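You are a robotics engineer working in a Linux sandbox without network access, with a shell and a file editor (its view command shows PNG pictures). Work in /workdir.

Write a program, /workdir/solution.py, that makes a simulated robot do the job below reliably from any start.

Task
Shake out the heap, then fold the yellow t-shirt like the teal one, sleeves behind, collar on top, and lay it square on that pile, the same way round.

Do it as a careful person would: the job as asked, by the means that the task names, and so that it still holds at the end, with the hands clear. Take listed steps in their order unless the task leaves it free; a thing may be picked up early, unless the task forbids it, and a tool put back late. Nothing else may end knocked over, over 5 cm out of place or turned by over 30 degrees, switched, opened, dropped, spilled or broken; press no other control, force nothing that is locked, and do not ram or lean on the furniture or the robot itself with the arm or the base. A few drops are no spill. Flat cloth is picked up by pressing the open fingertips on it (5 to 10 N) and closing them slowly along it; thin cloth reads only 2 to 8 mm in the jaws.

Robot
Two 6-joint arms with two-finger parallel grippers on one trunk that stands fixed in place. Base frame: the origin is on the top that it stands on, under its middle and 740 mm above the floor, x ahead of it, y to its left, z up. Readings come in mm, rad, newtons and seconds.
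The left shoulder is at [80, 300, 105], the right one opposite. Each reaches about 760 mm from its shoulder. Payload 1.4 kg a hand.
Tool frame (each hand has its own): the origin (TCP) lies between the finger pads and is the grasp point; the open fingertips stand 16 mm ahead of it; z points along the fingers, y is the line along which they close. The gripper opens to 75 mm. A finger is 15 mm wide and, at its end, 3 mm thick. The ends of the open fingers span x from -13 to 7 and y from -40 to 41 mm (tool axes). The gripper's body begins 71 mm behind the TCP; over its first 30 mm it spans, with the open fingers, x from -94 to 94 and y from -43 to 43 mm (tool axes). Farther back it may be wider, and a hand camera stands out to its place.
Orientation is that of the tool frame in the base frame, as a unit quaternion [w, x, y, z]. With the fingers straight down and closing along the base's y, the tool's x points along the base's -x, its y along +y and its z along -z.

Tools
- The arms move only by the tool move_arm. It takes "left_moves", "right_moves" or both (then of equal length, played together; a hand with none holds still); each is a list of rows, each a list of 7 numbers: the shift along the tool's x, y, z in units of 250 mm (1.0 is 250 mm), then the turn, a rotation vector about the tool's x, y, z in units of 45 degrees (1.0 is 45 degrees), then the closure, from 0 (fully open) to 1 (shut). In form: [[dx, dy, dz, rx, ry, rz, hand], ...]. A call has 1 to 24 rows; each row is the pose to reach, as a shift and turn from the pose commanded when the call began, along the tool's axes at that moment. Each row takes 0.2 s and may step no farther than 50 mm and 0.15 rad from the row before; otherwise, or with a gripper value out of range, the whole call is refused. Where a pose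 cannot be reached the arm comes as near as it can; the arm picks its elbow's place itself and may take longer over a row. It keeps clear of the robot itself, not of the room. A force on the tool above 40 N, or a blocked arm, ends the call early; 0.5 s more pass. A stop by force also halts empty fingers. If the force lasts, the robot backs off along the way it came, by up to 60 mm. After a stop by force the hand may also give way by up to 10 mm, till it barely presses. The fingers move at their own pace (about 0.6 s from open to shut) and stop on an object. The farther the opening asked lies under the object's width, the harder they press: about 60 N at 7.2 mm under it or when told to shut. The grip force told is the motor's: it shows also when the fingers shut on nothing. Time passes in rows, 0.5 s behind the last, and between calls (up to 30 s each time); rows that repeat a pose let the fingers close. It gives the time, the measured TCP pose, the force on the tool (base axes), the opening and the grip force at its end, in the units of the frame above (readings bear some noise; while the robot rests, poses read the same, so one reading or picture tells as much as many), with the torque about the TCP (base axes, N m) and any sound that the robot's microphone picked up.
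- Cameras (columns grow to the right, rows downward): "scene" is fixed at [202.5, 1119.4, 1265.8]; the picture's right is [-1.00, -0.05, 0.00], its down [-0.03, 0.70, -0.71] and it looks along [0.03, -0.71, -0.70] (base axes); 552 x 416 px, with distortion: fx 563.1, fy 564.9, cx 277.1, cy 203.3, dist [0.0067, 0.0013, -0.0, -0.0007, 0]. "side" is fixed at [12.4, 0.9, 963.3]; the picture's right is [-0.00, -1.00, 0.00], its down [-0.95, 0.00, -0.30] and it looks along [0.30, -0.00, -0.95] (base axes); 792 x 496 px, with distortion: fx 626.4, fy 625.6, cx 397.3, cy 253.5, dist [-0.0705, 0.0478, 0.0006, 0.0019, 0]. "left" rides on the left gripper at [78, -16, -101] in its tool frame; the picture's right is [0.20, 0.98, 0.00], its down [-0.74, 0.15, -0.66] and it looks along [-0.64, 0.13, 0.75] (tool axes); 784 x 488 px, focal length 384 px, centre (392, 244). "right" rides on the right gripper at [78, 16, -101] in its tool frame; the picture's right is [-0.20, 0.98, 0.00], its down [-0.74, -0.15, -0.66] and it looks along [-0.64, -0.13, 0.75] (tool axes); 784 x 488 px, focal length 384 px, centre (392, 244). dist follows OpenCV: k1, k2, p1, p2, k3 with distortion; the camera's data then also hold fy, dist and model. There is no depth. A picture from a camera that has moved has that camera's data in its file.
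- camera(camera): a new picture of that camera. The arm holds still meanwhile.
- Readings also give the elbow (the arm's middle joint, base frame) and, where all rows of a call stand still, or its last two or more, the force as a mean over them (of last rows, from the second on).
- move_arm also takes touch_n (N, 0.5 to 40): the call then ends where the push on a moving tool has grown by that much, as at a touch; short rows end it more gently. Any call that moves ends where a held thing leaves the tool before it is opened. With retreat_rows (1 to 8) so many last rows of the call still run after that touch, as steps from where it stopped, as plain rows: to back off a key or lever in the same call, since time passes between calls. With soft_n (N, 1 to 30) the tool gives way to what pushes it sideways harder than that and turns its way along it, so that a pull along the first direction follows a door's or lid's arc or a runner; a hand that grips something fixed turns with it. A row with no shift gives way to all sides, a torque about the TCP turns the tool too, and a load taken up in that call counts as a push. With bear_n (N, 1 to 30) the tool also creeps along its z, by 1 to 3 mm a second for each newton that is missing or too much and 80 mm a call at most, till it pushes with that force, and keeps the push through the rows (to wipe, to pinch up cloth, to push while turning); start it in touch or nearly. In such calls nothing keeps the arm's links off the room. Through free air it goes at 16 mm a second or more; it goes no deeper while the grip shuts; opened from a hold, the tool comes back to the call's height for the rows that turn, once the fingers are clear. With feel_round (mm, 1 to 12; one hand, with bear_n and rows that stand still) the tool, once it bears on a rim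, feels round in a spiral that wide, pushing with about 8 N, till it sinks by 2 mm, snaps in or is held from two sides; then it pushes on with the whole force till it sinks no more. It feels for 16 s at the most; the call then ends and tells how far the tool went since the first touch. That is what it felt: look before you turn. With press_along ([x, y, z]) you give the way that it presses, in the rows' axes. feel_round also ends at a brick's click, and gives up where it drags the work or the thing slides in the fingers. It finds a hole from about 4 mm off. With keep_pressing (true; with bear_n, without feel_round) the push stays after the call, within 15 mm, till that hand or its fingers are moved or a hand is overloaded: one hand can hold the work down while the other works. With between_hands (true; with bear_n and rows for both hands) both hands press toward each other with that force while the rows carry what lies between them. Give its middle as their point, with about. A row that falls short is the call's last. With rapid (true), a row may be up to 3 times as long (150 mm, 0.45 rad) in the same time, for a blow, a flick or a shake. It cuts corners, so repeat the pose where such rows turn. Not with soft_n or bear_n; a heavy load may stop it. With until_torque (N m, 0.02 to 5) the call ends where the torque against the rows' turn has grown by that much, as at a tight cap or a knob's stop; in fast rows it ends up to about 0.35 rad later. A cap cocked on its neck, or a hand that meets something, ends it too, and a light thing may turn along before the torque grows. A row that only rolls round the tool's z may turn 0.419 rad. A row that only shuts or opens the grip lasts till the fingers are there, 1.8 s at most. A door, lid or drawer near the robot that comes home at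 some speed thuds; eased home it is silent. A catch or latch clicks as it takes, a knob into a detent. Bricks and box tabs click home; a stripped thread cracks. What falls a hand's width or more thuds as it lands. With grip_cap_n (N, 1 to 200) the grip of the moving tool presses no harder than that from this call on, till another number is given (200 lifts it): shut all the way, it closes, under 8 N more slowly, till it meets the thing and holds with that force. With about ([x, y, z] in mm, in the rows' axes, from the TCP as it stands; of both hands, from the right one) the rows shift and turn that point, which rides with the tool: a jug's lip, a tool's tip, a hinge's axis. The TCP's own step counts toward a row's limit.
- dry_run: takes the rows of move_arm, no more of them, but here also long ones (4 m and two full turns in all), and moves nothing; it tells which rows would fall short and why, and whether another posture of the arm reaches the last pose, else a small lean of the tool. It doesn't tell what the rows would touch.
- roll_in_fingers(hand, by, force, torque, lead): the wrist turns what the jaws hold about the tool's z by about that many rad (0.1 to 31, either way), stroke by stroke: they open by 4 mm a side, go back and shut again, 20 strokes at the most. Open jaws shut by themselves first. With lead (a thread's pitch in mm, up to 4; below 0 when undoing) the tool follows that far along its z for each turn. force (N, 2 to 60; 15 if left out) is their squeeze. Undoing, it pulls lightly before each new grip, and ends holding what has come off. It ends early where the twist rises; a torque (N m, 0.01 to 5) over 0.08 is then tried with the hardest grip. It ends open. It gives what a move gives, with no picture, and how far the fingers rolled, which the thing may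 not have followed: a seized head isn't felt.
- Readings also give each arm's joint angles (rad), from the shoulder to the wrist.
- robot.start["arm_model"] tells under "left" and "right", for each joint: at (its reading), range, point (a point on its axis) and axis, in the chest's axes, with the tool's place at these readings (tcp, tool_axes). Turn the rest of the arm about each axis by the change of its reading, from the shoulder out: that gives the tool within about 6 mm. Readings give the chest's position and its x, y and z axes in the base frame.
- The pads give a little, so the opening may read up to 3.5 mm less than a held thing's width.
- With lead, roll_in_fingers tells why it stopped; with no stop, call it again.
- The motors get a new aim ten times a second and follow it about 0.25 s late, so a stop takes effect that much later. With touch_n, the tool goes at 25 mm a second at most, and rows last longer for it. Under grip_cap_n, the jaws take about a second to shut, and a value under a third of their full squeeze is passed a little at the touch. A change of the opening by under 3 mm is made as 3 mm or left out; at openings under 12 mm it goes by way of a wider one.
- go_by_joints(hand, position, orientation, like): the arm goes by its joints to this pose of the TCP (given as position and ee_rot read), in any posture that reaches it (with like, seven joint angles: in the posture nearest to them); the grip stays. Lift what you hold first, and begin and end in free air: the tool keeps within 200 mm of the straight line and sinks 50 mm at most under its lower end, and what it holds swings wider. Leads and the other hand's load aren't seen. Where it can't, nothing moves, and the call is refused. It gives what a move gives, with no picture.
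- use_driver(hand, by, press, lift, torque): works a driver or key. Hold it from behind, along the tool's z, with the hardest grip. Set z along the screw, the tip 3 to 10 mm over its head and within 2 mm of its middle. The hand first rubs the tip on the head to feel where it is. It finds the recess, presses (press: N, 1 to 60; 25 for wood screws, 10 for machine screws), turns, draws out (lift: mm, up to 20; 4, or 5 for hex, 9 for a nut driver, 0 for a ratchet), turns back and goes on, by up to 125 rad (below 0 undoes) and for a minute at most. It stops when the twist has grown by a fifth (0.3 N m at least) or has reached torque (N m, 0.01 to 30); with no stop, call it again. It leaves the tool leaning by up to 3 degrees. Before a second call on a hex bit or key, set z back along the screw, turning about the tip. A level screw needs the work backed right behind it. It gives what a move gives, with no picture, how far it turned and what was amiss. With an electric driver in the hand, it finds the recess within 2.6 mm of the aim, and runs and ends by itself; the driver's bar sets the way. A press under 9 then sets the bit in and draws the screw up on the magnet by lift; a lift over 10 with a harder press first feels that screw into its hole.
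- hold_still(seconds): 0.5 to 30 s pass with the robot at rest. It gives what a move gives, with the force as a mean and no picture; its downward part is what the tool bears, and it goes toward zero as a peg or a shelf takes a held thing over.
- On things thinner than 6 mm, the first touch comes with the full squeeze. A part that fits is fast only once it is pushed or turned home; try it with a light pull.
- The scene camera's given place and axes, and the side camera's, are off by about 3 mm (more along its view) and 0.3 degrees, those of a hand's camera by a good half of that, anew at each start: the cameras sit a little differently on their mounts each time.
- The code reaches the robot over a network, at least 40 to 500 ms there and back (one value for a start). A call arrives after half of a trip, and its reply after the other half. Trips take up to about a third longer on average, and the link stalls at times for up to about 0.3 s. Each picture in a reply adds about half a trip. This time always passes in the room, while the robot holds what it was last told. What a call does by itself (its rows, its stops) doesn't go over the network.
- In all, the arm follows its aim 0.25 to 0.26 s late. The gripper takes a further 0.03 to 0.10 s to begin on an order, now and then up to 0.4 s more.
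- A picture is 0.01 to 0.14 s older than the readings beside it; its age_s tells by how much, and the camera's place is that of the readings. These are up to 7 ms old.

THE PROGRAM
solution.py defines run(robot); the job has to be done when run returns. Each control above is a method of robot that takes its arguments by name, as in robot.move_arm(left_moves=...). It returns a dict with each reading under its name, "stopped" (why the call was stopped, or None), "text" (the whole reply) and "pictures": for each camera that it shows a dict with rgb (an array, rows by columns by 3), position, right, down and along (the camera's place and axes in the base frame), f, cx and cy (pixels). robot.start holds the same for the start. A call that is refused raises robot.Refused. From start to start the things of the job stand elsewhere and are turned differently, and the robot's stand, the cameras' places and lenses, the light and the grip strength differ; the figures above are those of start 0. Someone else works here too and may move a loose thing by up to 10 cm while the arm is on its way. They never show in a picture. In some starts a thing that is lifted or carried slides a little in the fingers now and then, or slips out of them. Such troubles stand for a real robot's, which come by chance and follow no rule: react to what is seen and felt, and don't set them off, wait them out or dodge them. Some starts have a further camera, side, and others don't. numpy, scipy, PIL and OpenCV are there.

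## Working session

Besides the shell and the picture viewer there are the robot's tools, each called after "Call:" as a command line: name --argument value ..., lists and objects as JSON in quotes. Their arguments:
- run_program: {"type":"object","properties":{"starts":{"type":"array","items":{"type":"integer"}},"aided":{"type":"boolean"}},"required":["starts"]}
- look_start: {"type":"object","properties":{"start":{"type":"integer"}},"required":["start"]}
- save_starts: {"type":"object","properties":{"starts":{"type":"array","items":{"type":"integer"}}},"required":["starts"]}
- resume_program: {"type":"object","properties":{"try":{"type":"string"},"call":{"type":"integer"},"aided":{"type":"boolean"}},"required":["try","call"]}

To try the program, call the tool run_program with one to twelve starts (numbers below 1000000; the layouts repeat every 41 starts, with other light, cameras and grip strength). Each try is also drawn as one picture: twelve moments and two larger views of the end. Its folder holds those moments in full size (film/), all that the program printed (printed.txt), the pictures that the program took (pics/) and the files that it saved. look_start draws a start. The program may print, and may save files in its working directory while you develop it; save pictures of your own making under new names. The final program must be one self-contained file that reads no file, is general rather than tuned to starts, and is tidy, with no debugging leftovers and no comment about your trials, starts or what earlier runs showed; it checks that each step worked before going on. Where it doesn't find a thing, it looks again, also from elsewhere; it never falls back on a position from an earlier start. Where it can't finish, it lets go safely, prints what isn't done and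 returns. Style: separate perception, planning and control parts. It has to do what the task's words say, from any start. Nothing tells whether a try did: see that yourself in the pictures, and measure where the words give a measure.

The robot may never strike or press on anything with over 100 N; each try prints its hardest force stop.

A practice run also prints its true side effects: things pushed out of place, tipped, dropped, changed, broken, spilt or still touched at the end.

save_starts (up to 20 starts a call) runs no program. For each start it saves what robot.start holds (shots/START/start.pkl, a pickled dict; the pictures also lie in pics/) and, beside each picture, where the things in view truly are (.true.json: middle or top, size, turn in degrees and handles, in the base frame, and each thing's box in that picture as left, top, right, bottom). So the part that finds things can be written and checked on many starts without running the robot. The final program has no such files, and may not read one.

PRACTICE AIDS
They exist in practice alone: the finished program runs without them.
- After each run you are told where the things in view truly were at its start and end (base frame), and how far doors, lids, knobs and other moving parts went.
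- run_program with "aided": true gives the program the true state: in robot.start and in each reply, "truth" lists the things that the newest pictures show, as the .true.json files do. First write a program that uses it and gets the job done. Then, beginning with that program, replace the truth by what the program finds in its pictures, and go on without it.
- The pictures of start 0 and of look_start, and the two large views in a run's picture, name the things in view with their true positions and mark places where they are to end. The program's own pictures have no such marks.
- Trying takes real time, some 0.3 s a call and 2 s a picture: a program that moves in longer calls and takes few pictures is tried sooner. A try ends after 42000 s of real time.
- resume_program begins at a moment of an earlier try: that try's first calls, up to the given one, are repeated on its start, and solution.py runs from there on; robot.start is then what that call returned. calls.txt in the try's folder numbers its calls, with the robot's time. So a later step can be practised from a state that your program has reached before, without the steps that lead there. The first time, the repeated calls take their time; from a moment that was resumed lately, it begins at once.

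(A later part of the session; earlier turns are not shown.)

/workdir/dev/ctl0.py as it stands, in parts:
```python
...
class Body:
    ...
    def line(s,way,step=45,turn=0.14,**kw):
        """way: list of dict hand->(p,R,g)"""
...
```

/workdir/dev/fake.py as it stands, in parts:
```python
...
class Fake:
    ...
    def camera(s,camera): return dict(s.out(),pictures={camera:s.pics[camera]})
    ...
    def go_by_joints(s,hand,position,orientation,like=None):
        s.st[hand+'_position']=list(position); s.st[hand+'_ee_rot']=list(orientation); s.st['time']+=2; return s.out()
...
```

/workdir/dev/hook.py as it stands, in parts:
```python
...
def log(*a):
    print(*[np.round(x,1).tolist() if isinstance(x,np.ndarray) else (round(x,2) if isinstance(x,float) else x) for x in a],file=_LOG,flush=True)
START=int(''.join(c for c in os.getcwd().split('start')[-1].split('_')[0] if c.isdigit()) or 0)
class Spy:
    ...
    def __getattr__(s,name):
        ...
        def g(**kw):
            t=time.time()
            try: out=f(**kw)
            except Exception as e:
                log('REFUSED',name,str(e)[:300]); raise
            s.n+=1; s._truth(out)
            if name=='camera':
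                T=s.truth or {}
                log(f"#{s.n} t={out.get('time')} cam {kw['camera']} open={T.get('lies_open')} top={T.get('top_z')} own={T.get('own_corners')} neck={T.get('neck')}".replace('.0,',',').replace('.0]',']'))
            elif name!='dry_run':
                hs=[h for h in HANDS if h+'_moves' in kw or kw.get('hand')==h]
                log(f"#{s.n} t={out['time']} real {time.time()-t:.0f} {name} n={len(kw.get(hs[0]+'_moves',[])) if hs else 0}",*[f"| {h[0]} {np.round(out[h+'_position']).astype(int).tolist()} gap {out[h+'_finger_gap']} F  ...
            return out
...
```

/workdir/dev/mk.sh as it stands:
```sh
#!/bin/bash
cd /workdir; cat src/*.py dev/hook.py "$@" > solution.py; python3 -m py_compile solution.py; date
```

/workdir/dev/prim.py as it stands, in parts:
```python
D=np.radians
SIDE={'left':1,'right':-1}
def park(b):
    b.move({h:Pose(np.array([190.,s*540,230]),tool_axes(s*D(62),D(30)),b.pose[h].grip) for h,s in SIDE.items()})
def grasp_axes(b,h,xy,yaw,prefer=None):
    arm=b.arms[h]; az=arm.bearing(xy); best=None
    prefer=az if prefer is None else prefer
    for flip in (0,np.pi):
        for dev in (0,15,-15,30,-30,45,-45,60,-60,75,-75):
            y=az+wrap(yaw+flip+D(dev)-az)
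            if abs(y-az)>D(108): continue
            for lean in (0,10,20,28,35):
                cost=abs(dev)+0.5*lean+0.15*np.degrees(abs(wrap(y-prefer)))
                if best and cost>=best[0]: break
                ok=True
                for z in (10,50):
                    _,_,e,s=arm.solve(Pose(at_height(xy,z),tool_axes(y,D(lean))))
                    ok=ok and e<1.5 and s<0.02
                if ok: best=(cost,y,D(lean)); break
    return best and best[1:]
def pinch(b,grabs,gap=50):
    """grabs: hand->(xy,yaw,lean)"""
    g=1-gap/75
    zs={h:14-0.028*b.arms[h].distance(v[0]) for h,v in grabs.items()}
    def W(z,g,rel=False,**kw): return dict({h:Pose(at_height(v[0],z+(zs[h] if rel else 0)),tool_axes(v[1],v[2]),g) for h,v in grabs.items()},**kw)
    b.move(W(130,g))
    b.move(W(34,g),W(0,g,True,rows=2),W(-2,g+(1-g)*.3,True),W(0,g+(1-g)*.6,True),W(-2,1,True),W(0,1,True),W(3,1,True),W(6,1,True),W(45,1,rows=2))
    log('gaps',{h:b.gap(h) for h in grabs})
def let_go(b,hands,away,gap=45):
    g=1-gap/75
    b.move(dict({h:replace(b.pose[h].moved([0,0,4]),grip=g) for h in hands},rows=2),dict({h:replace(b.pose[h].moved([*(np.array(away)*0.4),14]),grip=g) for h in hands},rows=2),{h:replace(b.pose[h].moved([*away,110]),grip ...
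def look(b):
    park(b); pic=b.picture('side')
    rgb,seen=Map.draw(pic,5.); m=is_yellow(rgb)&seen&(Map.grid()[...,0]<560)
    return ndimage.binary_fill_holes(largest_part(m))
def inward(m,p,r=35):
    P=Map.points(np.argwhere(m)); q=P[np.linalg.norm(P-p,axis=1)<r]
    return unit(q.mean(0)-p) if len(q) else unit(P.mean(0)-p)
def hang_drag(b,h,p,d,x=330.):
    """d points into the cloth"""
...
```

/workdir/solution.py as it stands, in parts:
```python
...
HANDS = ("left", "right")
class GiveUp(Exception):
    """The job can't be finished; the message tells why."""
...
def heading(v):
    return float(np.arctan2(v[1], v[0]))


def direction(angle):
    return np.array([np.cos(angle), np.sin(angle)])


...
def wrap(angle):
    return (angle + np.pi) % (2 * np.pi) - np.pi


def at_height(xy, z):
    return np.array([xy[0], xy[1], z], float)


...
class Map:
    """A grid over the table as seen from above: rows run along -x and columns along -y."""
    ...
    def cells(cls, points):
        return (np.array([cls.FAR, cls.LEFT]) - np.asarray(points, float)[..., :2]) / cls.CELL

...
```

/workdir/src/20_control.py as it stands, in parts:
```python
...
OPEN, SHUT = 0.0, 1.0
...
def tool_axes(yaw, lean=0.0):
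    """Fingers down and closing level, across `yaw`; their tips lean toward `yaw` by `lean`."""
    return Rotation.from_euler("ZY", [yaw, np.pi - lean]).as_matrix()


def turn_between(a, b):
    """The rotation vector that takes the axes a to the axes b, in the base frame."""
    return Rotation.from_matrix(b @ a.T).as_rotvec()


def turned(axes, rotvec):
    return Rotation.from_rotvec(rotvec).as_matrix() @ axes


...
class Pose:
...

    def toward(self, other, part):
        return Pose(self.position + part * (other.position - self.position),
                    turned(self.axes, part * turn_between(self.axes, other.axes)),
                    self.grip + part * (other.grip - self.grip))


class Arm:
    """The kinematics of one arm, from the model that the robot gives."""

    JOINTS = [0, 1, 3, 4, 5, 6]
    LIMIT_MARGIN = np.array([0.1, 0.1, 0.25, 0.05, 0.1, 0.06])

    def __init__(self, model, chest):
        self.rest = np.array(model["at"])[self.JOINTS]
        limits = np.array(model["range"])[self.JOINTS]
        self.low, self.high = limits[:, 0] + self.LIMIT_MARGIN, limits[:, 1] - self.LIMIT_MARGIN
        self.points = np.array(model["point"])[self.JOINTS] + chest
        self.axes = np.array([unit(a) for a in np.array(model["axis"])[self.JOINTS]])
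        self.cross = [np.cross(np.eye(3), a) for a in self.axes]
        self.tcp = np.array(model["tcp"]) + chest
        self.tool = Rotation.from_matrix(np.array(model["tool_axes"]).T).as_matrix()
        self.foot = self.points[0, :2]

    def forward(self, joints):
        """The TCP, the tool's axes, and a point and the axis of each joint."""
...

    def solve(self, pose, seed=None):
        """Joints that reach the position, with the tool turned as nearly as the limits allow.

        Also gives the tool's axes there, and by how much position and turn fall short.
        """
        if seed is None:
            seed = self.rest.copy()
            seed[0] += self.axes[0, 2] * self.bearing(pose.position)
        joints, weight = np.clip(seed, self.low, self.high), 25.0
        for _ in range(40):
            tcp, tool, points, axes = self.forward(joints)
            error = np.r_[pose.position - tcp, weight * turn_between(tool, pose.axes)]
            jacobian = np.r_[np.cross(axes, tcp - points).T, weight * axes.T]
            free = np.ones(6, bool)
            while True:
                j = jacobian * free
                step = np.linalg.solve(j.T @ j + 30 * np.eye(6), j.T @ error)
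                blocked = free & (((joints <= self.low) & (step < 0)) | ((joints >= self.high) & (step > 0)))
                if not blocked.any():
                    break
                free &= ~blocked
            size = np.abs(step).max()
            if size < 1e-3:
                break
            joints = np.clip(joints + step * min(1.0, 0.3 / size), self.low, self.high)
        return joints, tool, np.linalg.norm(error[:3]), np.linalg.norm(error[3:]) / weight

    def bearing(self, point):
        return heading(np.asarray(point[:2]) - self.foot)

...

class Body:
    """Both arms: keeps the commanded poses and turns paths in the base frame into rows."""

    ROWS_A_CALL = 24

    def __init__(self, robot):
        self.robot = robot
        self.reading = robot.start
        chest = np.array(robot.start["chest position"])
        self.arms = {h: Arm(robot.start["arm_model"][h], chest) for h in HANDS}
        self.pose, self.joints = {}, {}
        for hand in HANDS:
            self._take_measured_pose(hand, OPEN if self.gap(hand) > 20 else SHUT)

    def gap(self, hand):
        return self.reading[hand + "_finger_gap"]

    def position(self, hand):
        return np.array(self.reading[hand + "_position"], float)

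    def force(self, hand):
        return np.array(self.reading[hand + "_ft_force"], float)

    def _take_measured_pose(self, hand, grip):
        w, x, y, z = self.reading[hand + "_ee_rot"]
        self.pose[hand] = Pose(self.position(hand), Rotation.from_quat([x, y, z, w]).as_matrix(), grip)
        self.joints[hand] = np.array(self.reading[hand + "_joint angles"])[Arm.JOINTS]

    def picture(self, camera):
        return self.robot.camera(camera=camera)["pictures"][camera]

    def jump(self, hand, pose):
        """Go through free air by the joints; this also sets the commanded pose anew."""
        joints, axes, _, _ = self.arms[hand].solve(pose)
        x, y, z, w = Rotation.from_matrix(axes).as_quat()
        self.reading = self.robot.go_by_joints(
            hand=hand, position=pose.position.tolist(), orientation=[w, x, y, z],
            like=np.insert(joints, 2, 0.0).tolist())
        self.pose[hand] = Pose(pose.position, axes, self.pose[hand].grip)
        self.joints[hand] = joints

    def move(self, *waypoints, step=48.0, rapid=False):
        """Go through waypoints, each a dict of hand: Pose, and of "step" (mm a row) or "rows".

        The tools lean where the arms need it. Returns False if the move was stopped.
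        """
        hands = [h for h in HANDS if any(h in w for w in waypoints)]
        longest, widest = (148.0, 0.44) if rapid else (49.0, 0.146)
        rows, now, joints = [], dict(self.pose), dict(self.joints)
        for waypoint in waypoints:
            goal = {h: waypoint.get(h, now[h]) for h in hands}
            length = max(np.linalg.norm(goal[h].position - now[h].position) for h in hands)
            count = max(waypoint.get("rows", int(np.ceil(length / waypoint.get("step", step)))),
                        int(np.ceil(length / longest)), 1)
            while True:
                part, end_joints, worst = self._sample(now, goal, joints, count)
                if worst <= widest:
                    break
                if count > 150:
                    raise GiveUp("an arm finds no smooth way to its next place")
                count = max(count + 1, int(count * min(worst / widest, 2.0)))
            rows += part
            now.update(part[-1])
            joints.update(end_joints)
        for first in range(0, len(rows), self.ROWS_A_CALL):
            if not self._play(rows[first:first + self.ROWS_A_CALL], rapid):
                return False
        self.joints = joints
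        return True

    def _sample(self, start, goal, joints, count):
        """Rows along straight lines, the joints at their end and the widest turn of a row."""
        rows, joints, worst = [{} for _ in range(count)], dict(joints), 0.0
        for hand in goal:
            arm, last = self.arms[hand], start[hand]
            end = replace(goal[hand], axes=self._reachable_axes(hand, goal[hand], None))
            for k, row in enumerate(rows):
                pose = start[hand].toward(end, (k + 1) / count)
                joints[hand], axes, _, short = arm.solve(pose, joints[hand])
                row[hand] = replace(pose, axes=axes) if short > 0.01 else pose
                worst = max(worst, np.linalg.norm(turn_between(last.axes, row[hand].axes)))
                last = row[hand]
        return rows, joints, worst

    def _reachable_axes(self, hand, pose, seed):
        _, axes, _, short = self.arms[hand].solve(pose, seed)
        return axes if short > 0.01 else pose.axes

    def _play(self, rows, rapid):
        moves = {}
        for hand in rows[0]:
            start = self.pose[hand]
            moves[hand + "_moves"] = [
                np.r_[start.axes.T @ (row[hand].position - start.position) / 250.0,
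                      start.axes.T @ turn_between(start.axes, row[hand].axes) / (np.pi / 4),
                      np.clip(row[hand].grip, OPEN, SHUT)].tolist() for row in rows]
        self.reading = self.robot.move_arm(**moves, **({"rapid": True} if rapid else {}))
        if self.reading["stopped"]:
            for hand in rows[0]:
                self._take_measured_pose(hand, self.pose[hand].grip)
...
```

View /workdir/tmp/a.png

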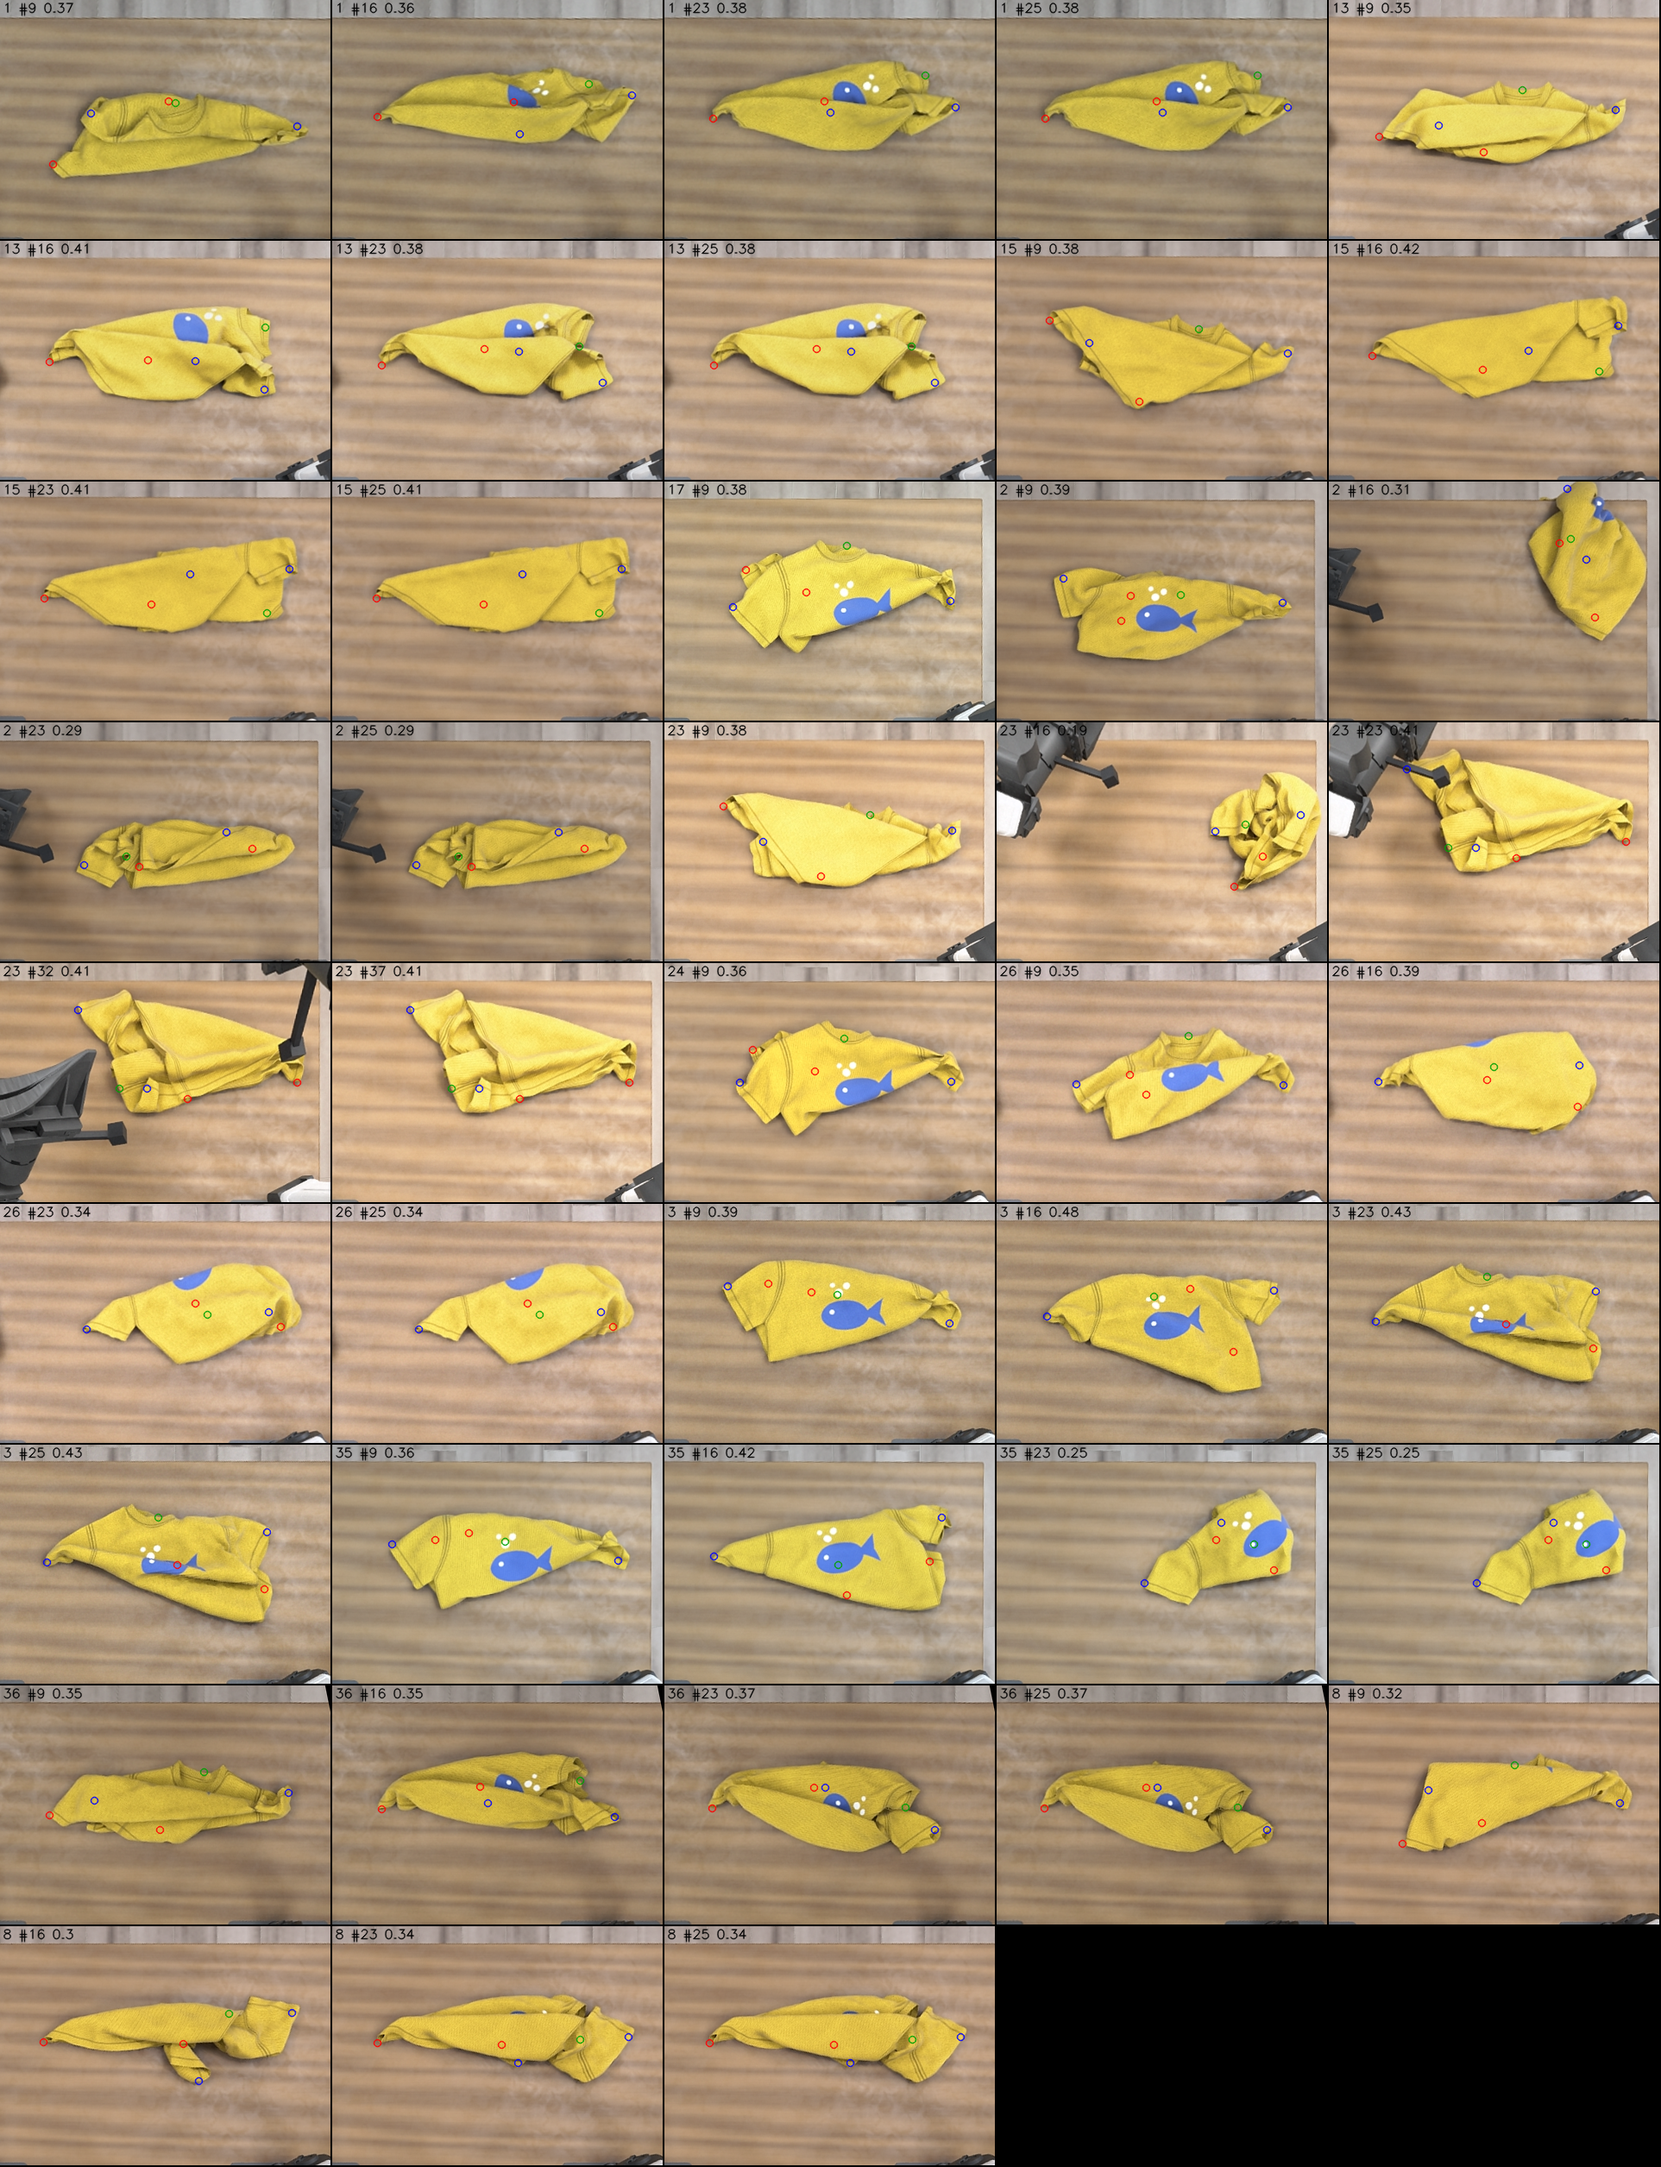

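```bash
cd /workdir; grep -h "out of reach" runs/008_start{23,2,35,3}/log.txt | sed 's/left joints.*//; s/right joints.*//' | cut -c1-420 | head -8; grep -c "out of reach" runs/008*/log.txt; sed -n 9,14p runs/008_start2/log.txt | cut -c1-200
```

```text
#12 t=33.1 real 40 move_arm n=24 | l [333, -252, 494] gap 3.4 F [-1, 3, -2]  left hand out of reach, approached as far as the arm can: row 14 (row 14: the arm is stretched; short by 6.0 mm and 0.017 rad) 
#13 t=34.3 real 14 move_arm n=6 | l [356, -257, 462] gap 3.4 F [-1, 2, -1]  left hand out of reach, approached as far as the arm can: row 2 (row 2: the arm is stretched; short by 44.0 mm and 0.105 rad) 
#24 t=60.9 real 2 move_arm n=14 | l [140, -246, 550] gap 48.2 F [0, 2, -1] | r [327, -346, 137] gap 50.8 F [-1, 0, -2]  left hand out of reach, approached as far as the arm can: row 13 (row 13: the arm is stretched; short by 11.0 mm and 0.017 rad) 
#25 t=61.8 real 1 move_arm n=12 | l [140, -249, 546] gap 48.2 F [0, 0, 0] | r [333, -347, 94] gap 50.8 F [1, 1, 2]  left hand out of reach, approached as far as the arm can: row 1 (row 1: the arm is stretched; short by 46.0 mm and 0.087 rad) 
#26 t=64.6 real 2 move_arm n=14 | l [168, 47, 453] gap 0.0 F [-1, -2, 1] | r [358, -164, 371] gap 0.0 F [-2, 0, -3]  left hand out of reach, approached as far as the arm can: row 10 (row 10: joint 4 at its end (1 is at the shoulder); short by 24.0 mm and 0.087 rad) 
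#33 t=71.2 real 2 move_arm n=15 | l [161, -173, 278] gap 0.0 F [-1, 0, 1] | r [164, -243, 176] gap 0.0 F [0, -1, 1] stopped in row 12 (left hand): the force on the tool passed its limit at 41 N (the readings are from after the stop) (hand on the other arm); the commanded pose is now the measured one right hand out of reach, approached as far as the arm can: row 11 (row 11: joint 4 at its end (1 is at the shoulder); s
#12 t=36.4 real 61 move_arm n=24 | l [334, -254, 489] gap 5.0 F [-1, 1, -1]  left hand out of reach, approached as far as the arm can: row 17 (row 17: the arm is stretched; short by 5.0 mm and 0.017 rad) 
runs/008_start1/log.txt:0
runs/008_start13/log.txt:0
runs/008_start15/log.txt:0
runs/008_start17/log.txt:0
runs/008_start2/log.txt:1
runs/008_start23/log.txt:6
runs/008_start24/log.txt:0
runs/008_start26/log.txt:0
runs/008_start3/log.txt:0
runs/008_start35/log.txt:0
runs/008_start36/log.txt:0
runs/008_start8/log.txt:0
#8 t=22.5 real 2 move_arm n=8 | l [188, 536, 226] gap 74.9 F [2, 1, 0] | r [188, -534, 227] gap 45.4 F [0, 2, -2]  left joints allow a turn about the tool's z of: [2.094, -2.094] right joints allow a 
#9 t=None cam side open=0.39 top=45.0 own=[[286, 4, 2], [334, -15, 2], [321, -314, 10], [369, 118, 1]] neck=[337, -113, 2]
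hem [array([286.,   4.]), array([334., -15.])] [72.0, 38.56488039654732]
#10 t=28.9 real 4 move_arm n=22 | l [361, 128, 132] gap 49.7 F [-2, 2, -1]  left joints allow a turn about the tool's z of: [0.698, -3.491]
#11 t=32.1 real 32 move_arm n=12 | l [360, 128, 37] gap 5.0 F [-1, 1, -1]  left joints allow a turn about the tool's z of: [0.698, -3.491]
gaps {'left': 5.0}
```

```bash
cd /workdir; python3 - <<'EOF'
s=open('src/20_control.py').read()
a=s.index('class Body:')
s=s[:a]+'''class Body:
    """Both arms: keeps the commanded poses and turns paths in the base frame into rows."""

    ROWS_A_CALL = 24

    def __init__(self, robot):
        self.robot = robot
        self.reading = robot.start
        chest = np.array(robot.start["chest position"])
        self.arms = {h: Arm(robot.start["arm_model"][h], chest) for h in HANDS}
        self.pose, self.exact = {}, {}
        for hand in HANDS:
            self._take_measured_pose(hand, OPEN if self.gap(hand) > 20 else SHUT)

    def gap(self, hand):
        return self.reading[hand + "_finger_gap"]

    def position(self, hand):
        return np.array(self.reading[hand + "_position"], float)

    def force(self, hand):
        return np.array(self.reading[hand + "_ft_force"], float)

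    def _take_measured_pose(self, hand, grip):
        w, x, y, z = self.reading[hand + "_ee_rot"]
        self.pose[hand] = Pose(self.position(hand), Rotation.from_quat([x, y, z, w]).as_matrix(), grip)
        self.exact[hand] = False

    def picture(self, camera):
        return self.robot.camera(camera=camera)["pictures"][camera]

    def jump(self, hand, pose):
        """Go through free air by the joints; this also makes the commanded pose known exactly."""
        joints, pose, _ = self.arms[hand].nearest(pose)
        x, y, z, w = Rotation.from_matrix(pose.axes).as_quat()
        self.reading = self.robot.go_by_joints(
            hand=hand, position=pose.position.tolist(), orientation=[w, x, y, z],
            like=np.insert(joints, 2, 0.0).tolist())
        if self.reading["stopped"]:
            self._take_measured_pose(hand, self.pose[hand].grip)
        else:
            self.pose[hand], self.exact[hand] = replace(pose, grip=self.pose[hand].grip), True

    def move(self, *waypoints, step=48.0, rapid=False):
        """Go through waypoints, each a dict of hand: Pose, and of "step" (mm a row) or "rows".

        The tools lean where the arms need it. Returns False if the move ended early.
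        """
        rows = self.rows(waypoints, step, rapid)
        return all(self._play(rows[k:k + self.ROWS_A_CALL], rapid) for k in range(0, len(rows), self.ROWS_A_CALL))

    def rows(self, waypoints, step, rapid):
        hands = [h for h in HANDS if any(h in w for w in waypoints)]
        longest, widest = (148.0, 0.44) if rapid else (49.0, 0.146)
        rows, now = [], dict(self.pose)
        for waypoint in waypoints:
            lines = {h: Line(self.arms[h], now[h], waypoint.get(h, now[h])) for h in hands}
            length = max(line.length for line in lines.values())
            count = int(np.ceil(max(waypoint.get("rows", length / waypoint.get("step", step)), length / longest,
                                    max(line.turn for line in lines.values()) / widest, 1)))
            while True:
                part = [{h: line.at((k + 1) / count) for h, line in lines.items()} for k in range(count)]
                excess = max(max(np.linalg.norm(turn_between(a[h].axes, b[h].axes)) / widest,
                                 np.linalg.norm(a[h].position - b[h].position) / longest)
                             for a, b in zip([now] + part, part) for h in hands)
                if excess <= 1:
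                    break
                if count > 100:
                    raise GiveUp("an arm finds no smooth way to its next place")
                count = max(count + 1, int(count * min(excess, 2.0)))
            rows += part
            now.update(part[-1])
        return rows

    def _play(self, rows, rapid):
        moves = {}
        for hand in rows[0]:
            start = self.pose[hand]
            moves[hand + "_moves"] = [
                np.r_[start.axes.T @ (row[hand].position - start.position) / 250.0,
                      start.axes.T @ turn_between(start.axes, row[hand].axes) / (np.pi / 4),
                      np.clip(row[hand].grip, OPEN, SHUT)].tolist() for row in rows]
        self.reading = self.robot.move_arm(**moves, **({"rapid": True} if rapid else {}))
        astray = any(np.linalg.norm(self.position(h) - pose.position) > 40 for h, pose in rows[-1].items())
        if self.reading["stopped"] or "out of reach" in self.reading["text"] or astray:
            for hand in rows[0]:
                self._take_measured_pose(hand, self.pose[hand].grip)
            return False
        self.pose.update(rows[-1])
        return True

'''
s=s.replace('''
    def toward(self, other, part):
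        return Pose(self.position + part * (other.position - self.position),
                    turned(self.axes, part * turn_between(self.axes, other.axes)),
                    self.grip + part * (other.grip - self.grip))
''','')
s=s.replace("[0.1, 0.1, 0.25, 0.05, 0.1, 0.06]","[0.1, 0.1, 0.1, 0.05, 0.3, 0.06])\n    STRAIGHTEST_ELBOW = 0.62").replace("= 0.62)","= 0.62")
s=s.replace("        self.points = np.array(model","        self.low[2] = self.STRAIGHTEST_ELBOW\n        self.points = np.array(model")
a=s.index('    def solve('); b=s.index('    def bearing(')
s=s[:a]+'''    def nearest(self, pose, seed=None):
        """The reachable pose nearest to this one; the position counts before the turn.

        Gives its joints, the pose, and by how much (mm, rad) it falls short.
        """
        joints, weight = np.clip(self._seed(pose) if seed is None else seed, self.low, self.high), 20.0
        for _ in range(40):
            tcp, tool, points, axes = self.forward(joints)
            error = np.r_[pose.position - tcp, weight * turn_between(tool, pose.axes)]
            jacobian = np.r_[np.cross(axes, tcp - points).T, weight * axes.T]
            free = np.ones(6, bool)
            while True:
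                j = jacobian * free
                step = np.linalg.solve(j.T @ j + 40 * np.eye(6), j.T @ error)
                blocked = free & (((joints <= self.low) & (step < 0)) | ((joints >= self.high) & (step > 0)))
                if not blocked.any():
                    break
                free &= ~blocked
            size = np.abs(step).max()
            if size < 1e-3:
                break
            joints = np.clip(joints + step * min(1.0, 0.3 / size), self.low, self.high)
        short = np.linalg.norm(error[:3]), np.linalg.norm(error[3:]) / weight
        if short[0] > 1.0 or short[1] > 0.005:
            pose = Pose(tcp if short[0] > 1.0 else pose.position, tool, pose.grip)
        return joints, pose, short

    def _seed(self, pose):
        """A posture with the arm swung toward the pose and the hand rolled toward it."""
        seed = self.rest.copy()
        bearing = self.bearing(pose.position)
        across = pose.axes[:2, 1]
        seed[0] += self.axes[0, 2] * bearing
        seed[5] += self.axes[5, 2] * wrap(heading(across) - np.pi / 2 - bearing)
        return seed

'''+s[b:]
s=s.replace('''class Body:''','''class Line:
    """A straight move of the TCP, in which the tool turns as the joints would take it."""

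    def __init__(self, arm, start, goal):
        self.arm, self.start = arm, start
        self.first, reached, _ = arm.nearest(start)
        self.last, self.goal, _ = arm.nearest(goal)
        self.offset = turn_between(reached.axes, start.axes)
        self.length = np.linalg.norm(self.goal.position - start.position)
        self.turn = np.linalg.norm(turn_between(start.axes, self.goal.axes))

    def at(self, part):
        if part >= 1:
            return self.goal
        joints = self.first + part * (self.last - self.first)
        wanted = Pose(self.start.position + part * (self.goal.position - self.start.position),
                      self.arm.forward(joints)[1], self.start.grip + part * (self.goal.grip - self.start.grip))
        pose = self.arm.nearest(wanted, joints)[1]
        return replace(pose, axes=turned(pose.axes, (1 - part) * self.offset))


class Body:''')
open('src/20_control.py','w').write(s)
p=open('dev/prim.py').read()
p=p.replace("_,_,e,s=arm.solve(Pose(at_height(xy,z),tool_axes(y,D(lean))))","_,_,(e,s)=arm.nearest(Pose(at_height(xy,z),tool_axes(y,D(lean))))")
p=p.replace('''def park(b):
    b.move({h:Pose(np.array([190.,s*540,230]),tool_axes(s*D(62),D(30)),b.pose[h].grip) for h,s in SIDE.items()})
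''','''def park(b):
    P={h:Pose(np.array([190.,s*540,230]),tool_axes(s*D(62),D(30)),b.pose[h].grip) for h,s in SIDE.items()}
    b.move(P)
    for h in HANDS:
        if not b.exact[h]: b.jump(h,P[h])
''')
open('dev/prim.py','w').write(p)
h=open('dev/hook.py').read()
h=h.replace("if ':' not in l[:45] and not l.startswith('stopped') or 'sound' in l or 'short' in l]","if (':' not in l[:60] and not l.startswith('stopped') or 'sound' in l or 'short' in l) and 'joints allow' not in l]")
open('dev/hook.py','w').write(h)
EOF
cat > dev/e5.py <<'EOF'
def depth_in(m,p):
    c=Map.cells(p).round().astype(int); return float(ndimage.distance_transform_edt(m)[c[0],c[1]]*Map.CELL)
def lay_two(b,pl,pr,dl,dr,width,style,yc=-60.,drop=400,probe=(),xn=135,inset=16):
    ql,qr=pl+dl*inset,pr+dr*inset
    gl=grasp_axes(b,'left',ql,heading(dl)); gr=grasp_axes(b,'right',qr,heading(dr))
    log('two',pl,pr,gl,gr,width,style)
    if gl is None or gr is None: return False
    pinch(b,{'left':(ql,*gl),'right':(qr,*gr)})
    def W(x,z,l,w=width,**kw): return dict({h:Pose(np.array([x,yc+s*w/2,z]),tool_axes(-s*D(30),D(l)),1) for h,s in SIDE.items()},**kw)
    H=drop+50
    b.move(W(350,280,50,min(width,np.linalg.norm(ql-qr))-20),W(400,H,80))
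    for w in probe: b.move(W(400,H,80,width+w))
    b.move(*[W(400+dx,H+dz,80,rows=1) for dx,dz in ((50,-60),(-50,30),(50,-60),(-50,30),(0,0))],rapid=True)
    b.picture('scene')
    if style==0: b.move(W(500,H-20,85),W(470,H-110,65),W(xn+20,50,0),W(xn,30,0))
    elif style==1: b.move(W(580,H-20,95),W(580,110,50),W(480,70,30),W(xn,30,0))
    else: b.move(W(230,H,80),W(230,H,80),W(520,H-40,80,rows=2),W(500,H-170,60,rows=1),W(400,150,35,rows=1),W(xn,30,0,step=60),rapid=True)
    let_go(b,HANDS,(-15,0)); return True
def run(robot):
    robot=Spy(robot); b=Body(robot)
    v=[1,8,24,26,13,15,23,36,2,17,35,3].index(START)
    m=look(b); T=robot.truth
    p=np.array(T['own_corners'][2][:2]); hang_drag(b,'right',p,inward(m,p))
    m=look(b); T=robot.truth
    P=Map.points(np.argwhere(m)); pl=P[np.argmax(P[:,1])]; pr=P[np.argmin(P[:,1])]
    S=np.array(T['own_corners'][3][:2])
    if depth_in(m,S)<8 and S[1]>pl[1]-70: pl=S
    lay_two(b,pl,pr,inward(m,pl),inward(m,pr),min(np.linalg.norm(pl-pr)-45,440),v%3,drop=350,probe=(15,30) if v<4 else ())
    for it in range(3):
        m=look(b); T=robot.truth
        H=sorted([np.array(c[:2]) for c in T['own_corners'][:2]],key=lambda p:-p[1]); S=sorted([np.array(c[:2]) for c in T['own_corners'][2:]],key=lambda p:-p[1])
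        dh=[depth_in(m,p) for p in H]; ds=[depth_in(m,p) for p in S]; log('hem',H,dh,'sleeves',S,ds)
        if max(dh)<12 and np.linalg.norm(H[0]-H[1])>190 and H[0][1]-H[1][1]>100:
            lay_two(b,H[0],H[1],inward(m,H[0]),inward(m,H[1]),245,v%3,probe=(15,30) if v<4 else ()); break
        elif max(ds)<20 and it<2: 
            if not lay_two(b,S[0],S[1],inward(m,S[0]),inward(m,S[1]),420,v%3,drop=350): break
        else: break
    look(b)
EOF
dev/mk.sh dev/prim.py dev/e5.py; cat > /tmp/t.py <<'EOF'
import sys,os,time; os.chdir('/workdir/tmp/fake_start1'); sys.path[:0]=['/workdir','/workdir/dev']
import solution
from solution import *; from fake import Fake
rng=np.random.default_rng(0)
class C(Fake):
    def move_arm(s,**kw):
        return Fake.move_arm(s,**kw)
t=time.time()
for k in range(24):
    r=Spy(Fake(1)); b=Body(r); park(b); t0=r._r.st['time']
    pl=np.array([rng.uniform(150,500),rng.uniform(0,200)]); pr=np.array([rng.uniform(200,500),rng.uniform(-350,-120)])
    ok=lay_two(b,pl,pr,direction(rng.uniform(0,7)),direction(rng.uniform(0,7)),rng.choice([245,420]),k%3)
    t1=r._r.st['time']; park(b); hang_drag(b,'left',pl,direction(rng.uniform(0,7)))
    print(ok,round(t1-t0),round(r._r.st['time']-t1),end='; ')
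print(time.time()-t)
EOF
python3 /tmp/t.py
```

```text
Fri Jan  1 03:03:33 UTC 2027
True 17 21; True 18 21; True 16 22; True 19 22; rotvec step 6.141256831328376
rotvec step 0.15062858664200526
True 22 20; rotvec step 0.1504041178910172
True 18 20; True 18 20; True 20 20; True 19 20; True 17 21; rotvec step 0.15010795868962507
rotvec step 0.1511304538378465
True 19 21; True 17 21; rotvec step 0.15183995023986688
True 18 21; True 18 21; True 18 21; True 17 20; True 20 22; True 17 21; True 17 20; True 18 20; rotvec step 6.144218331011824
True 19 23; True 17 20; True 19 21; True 17 21; 14.654975414276123
```

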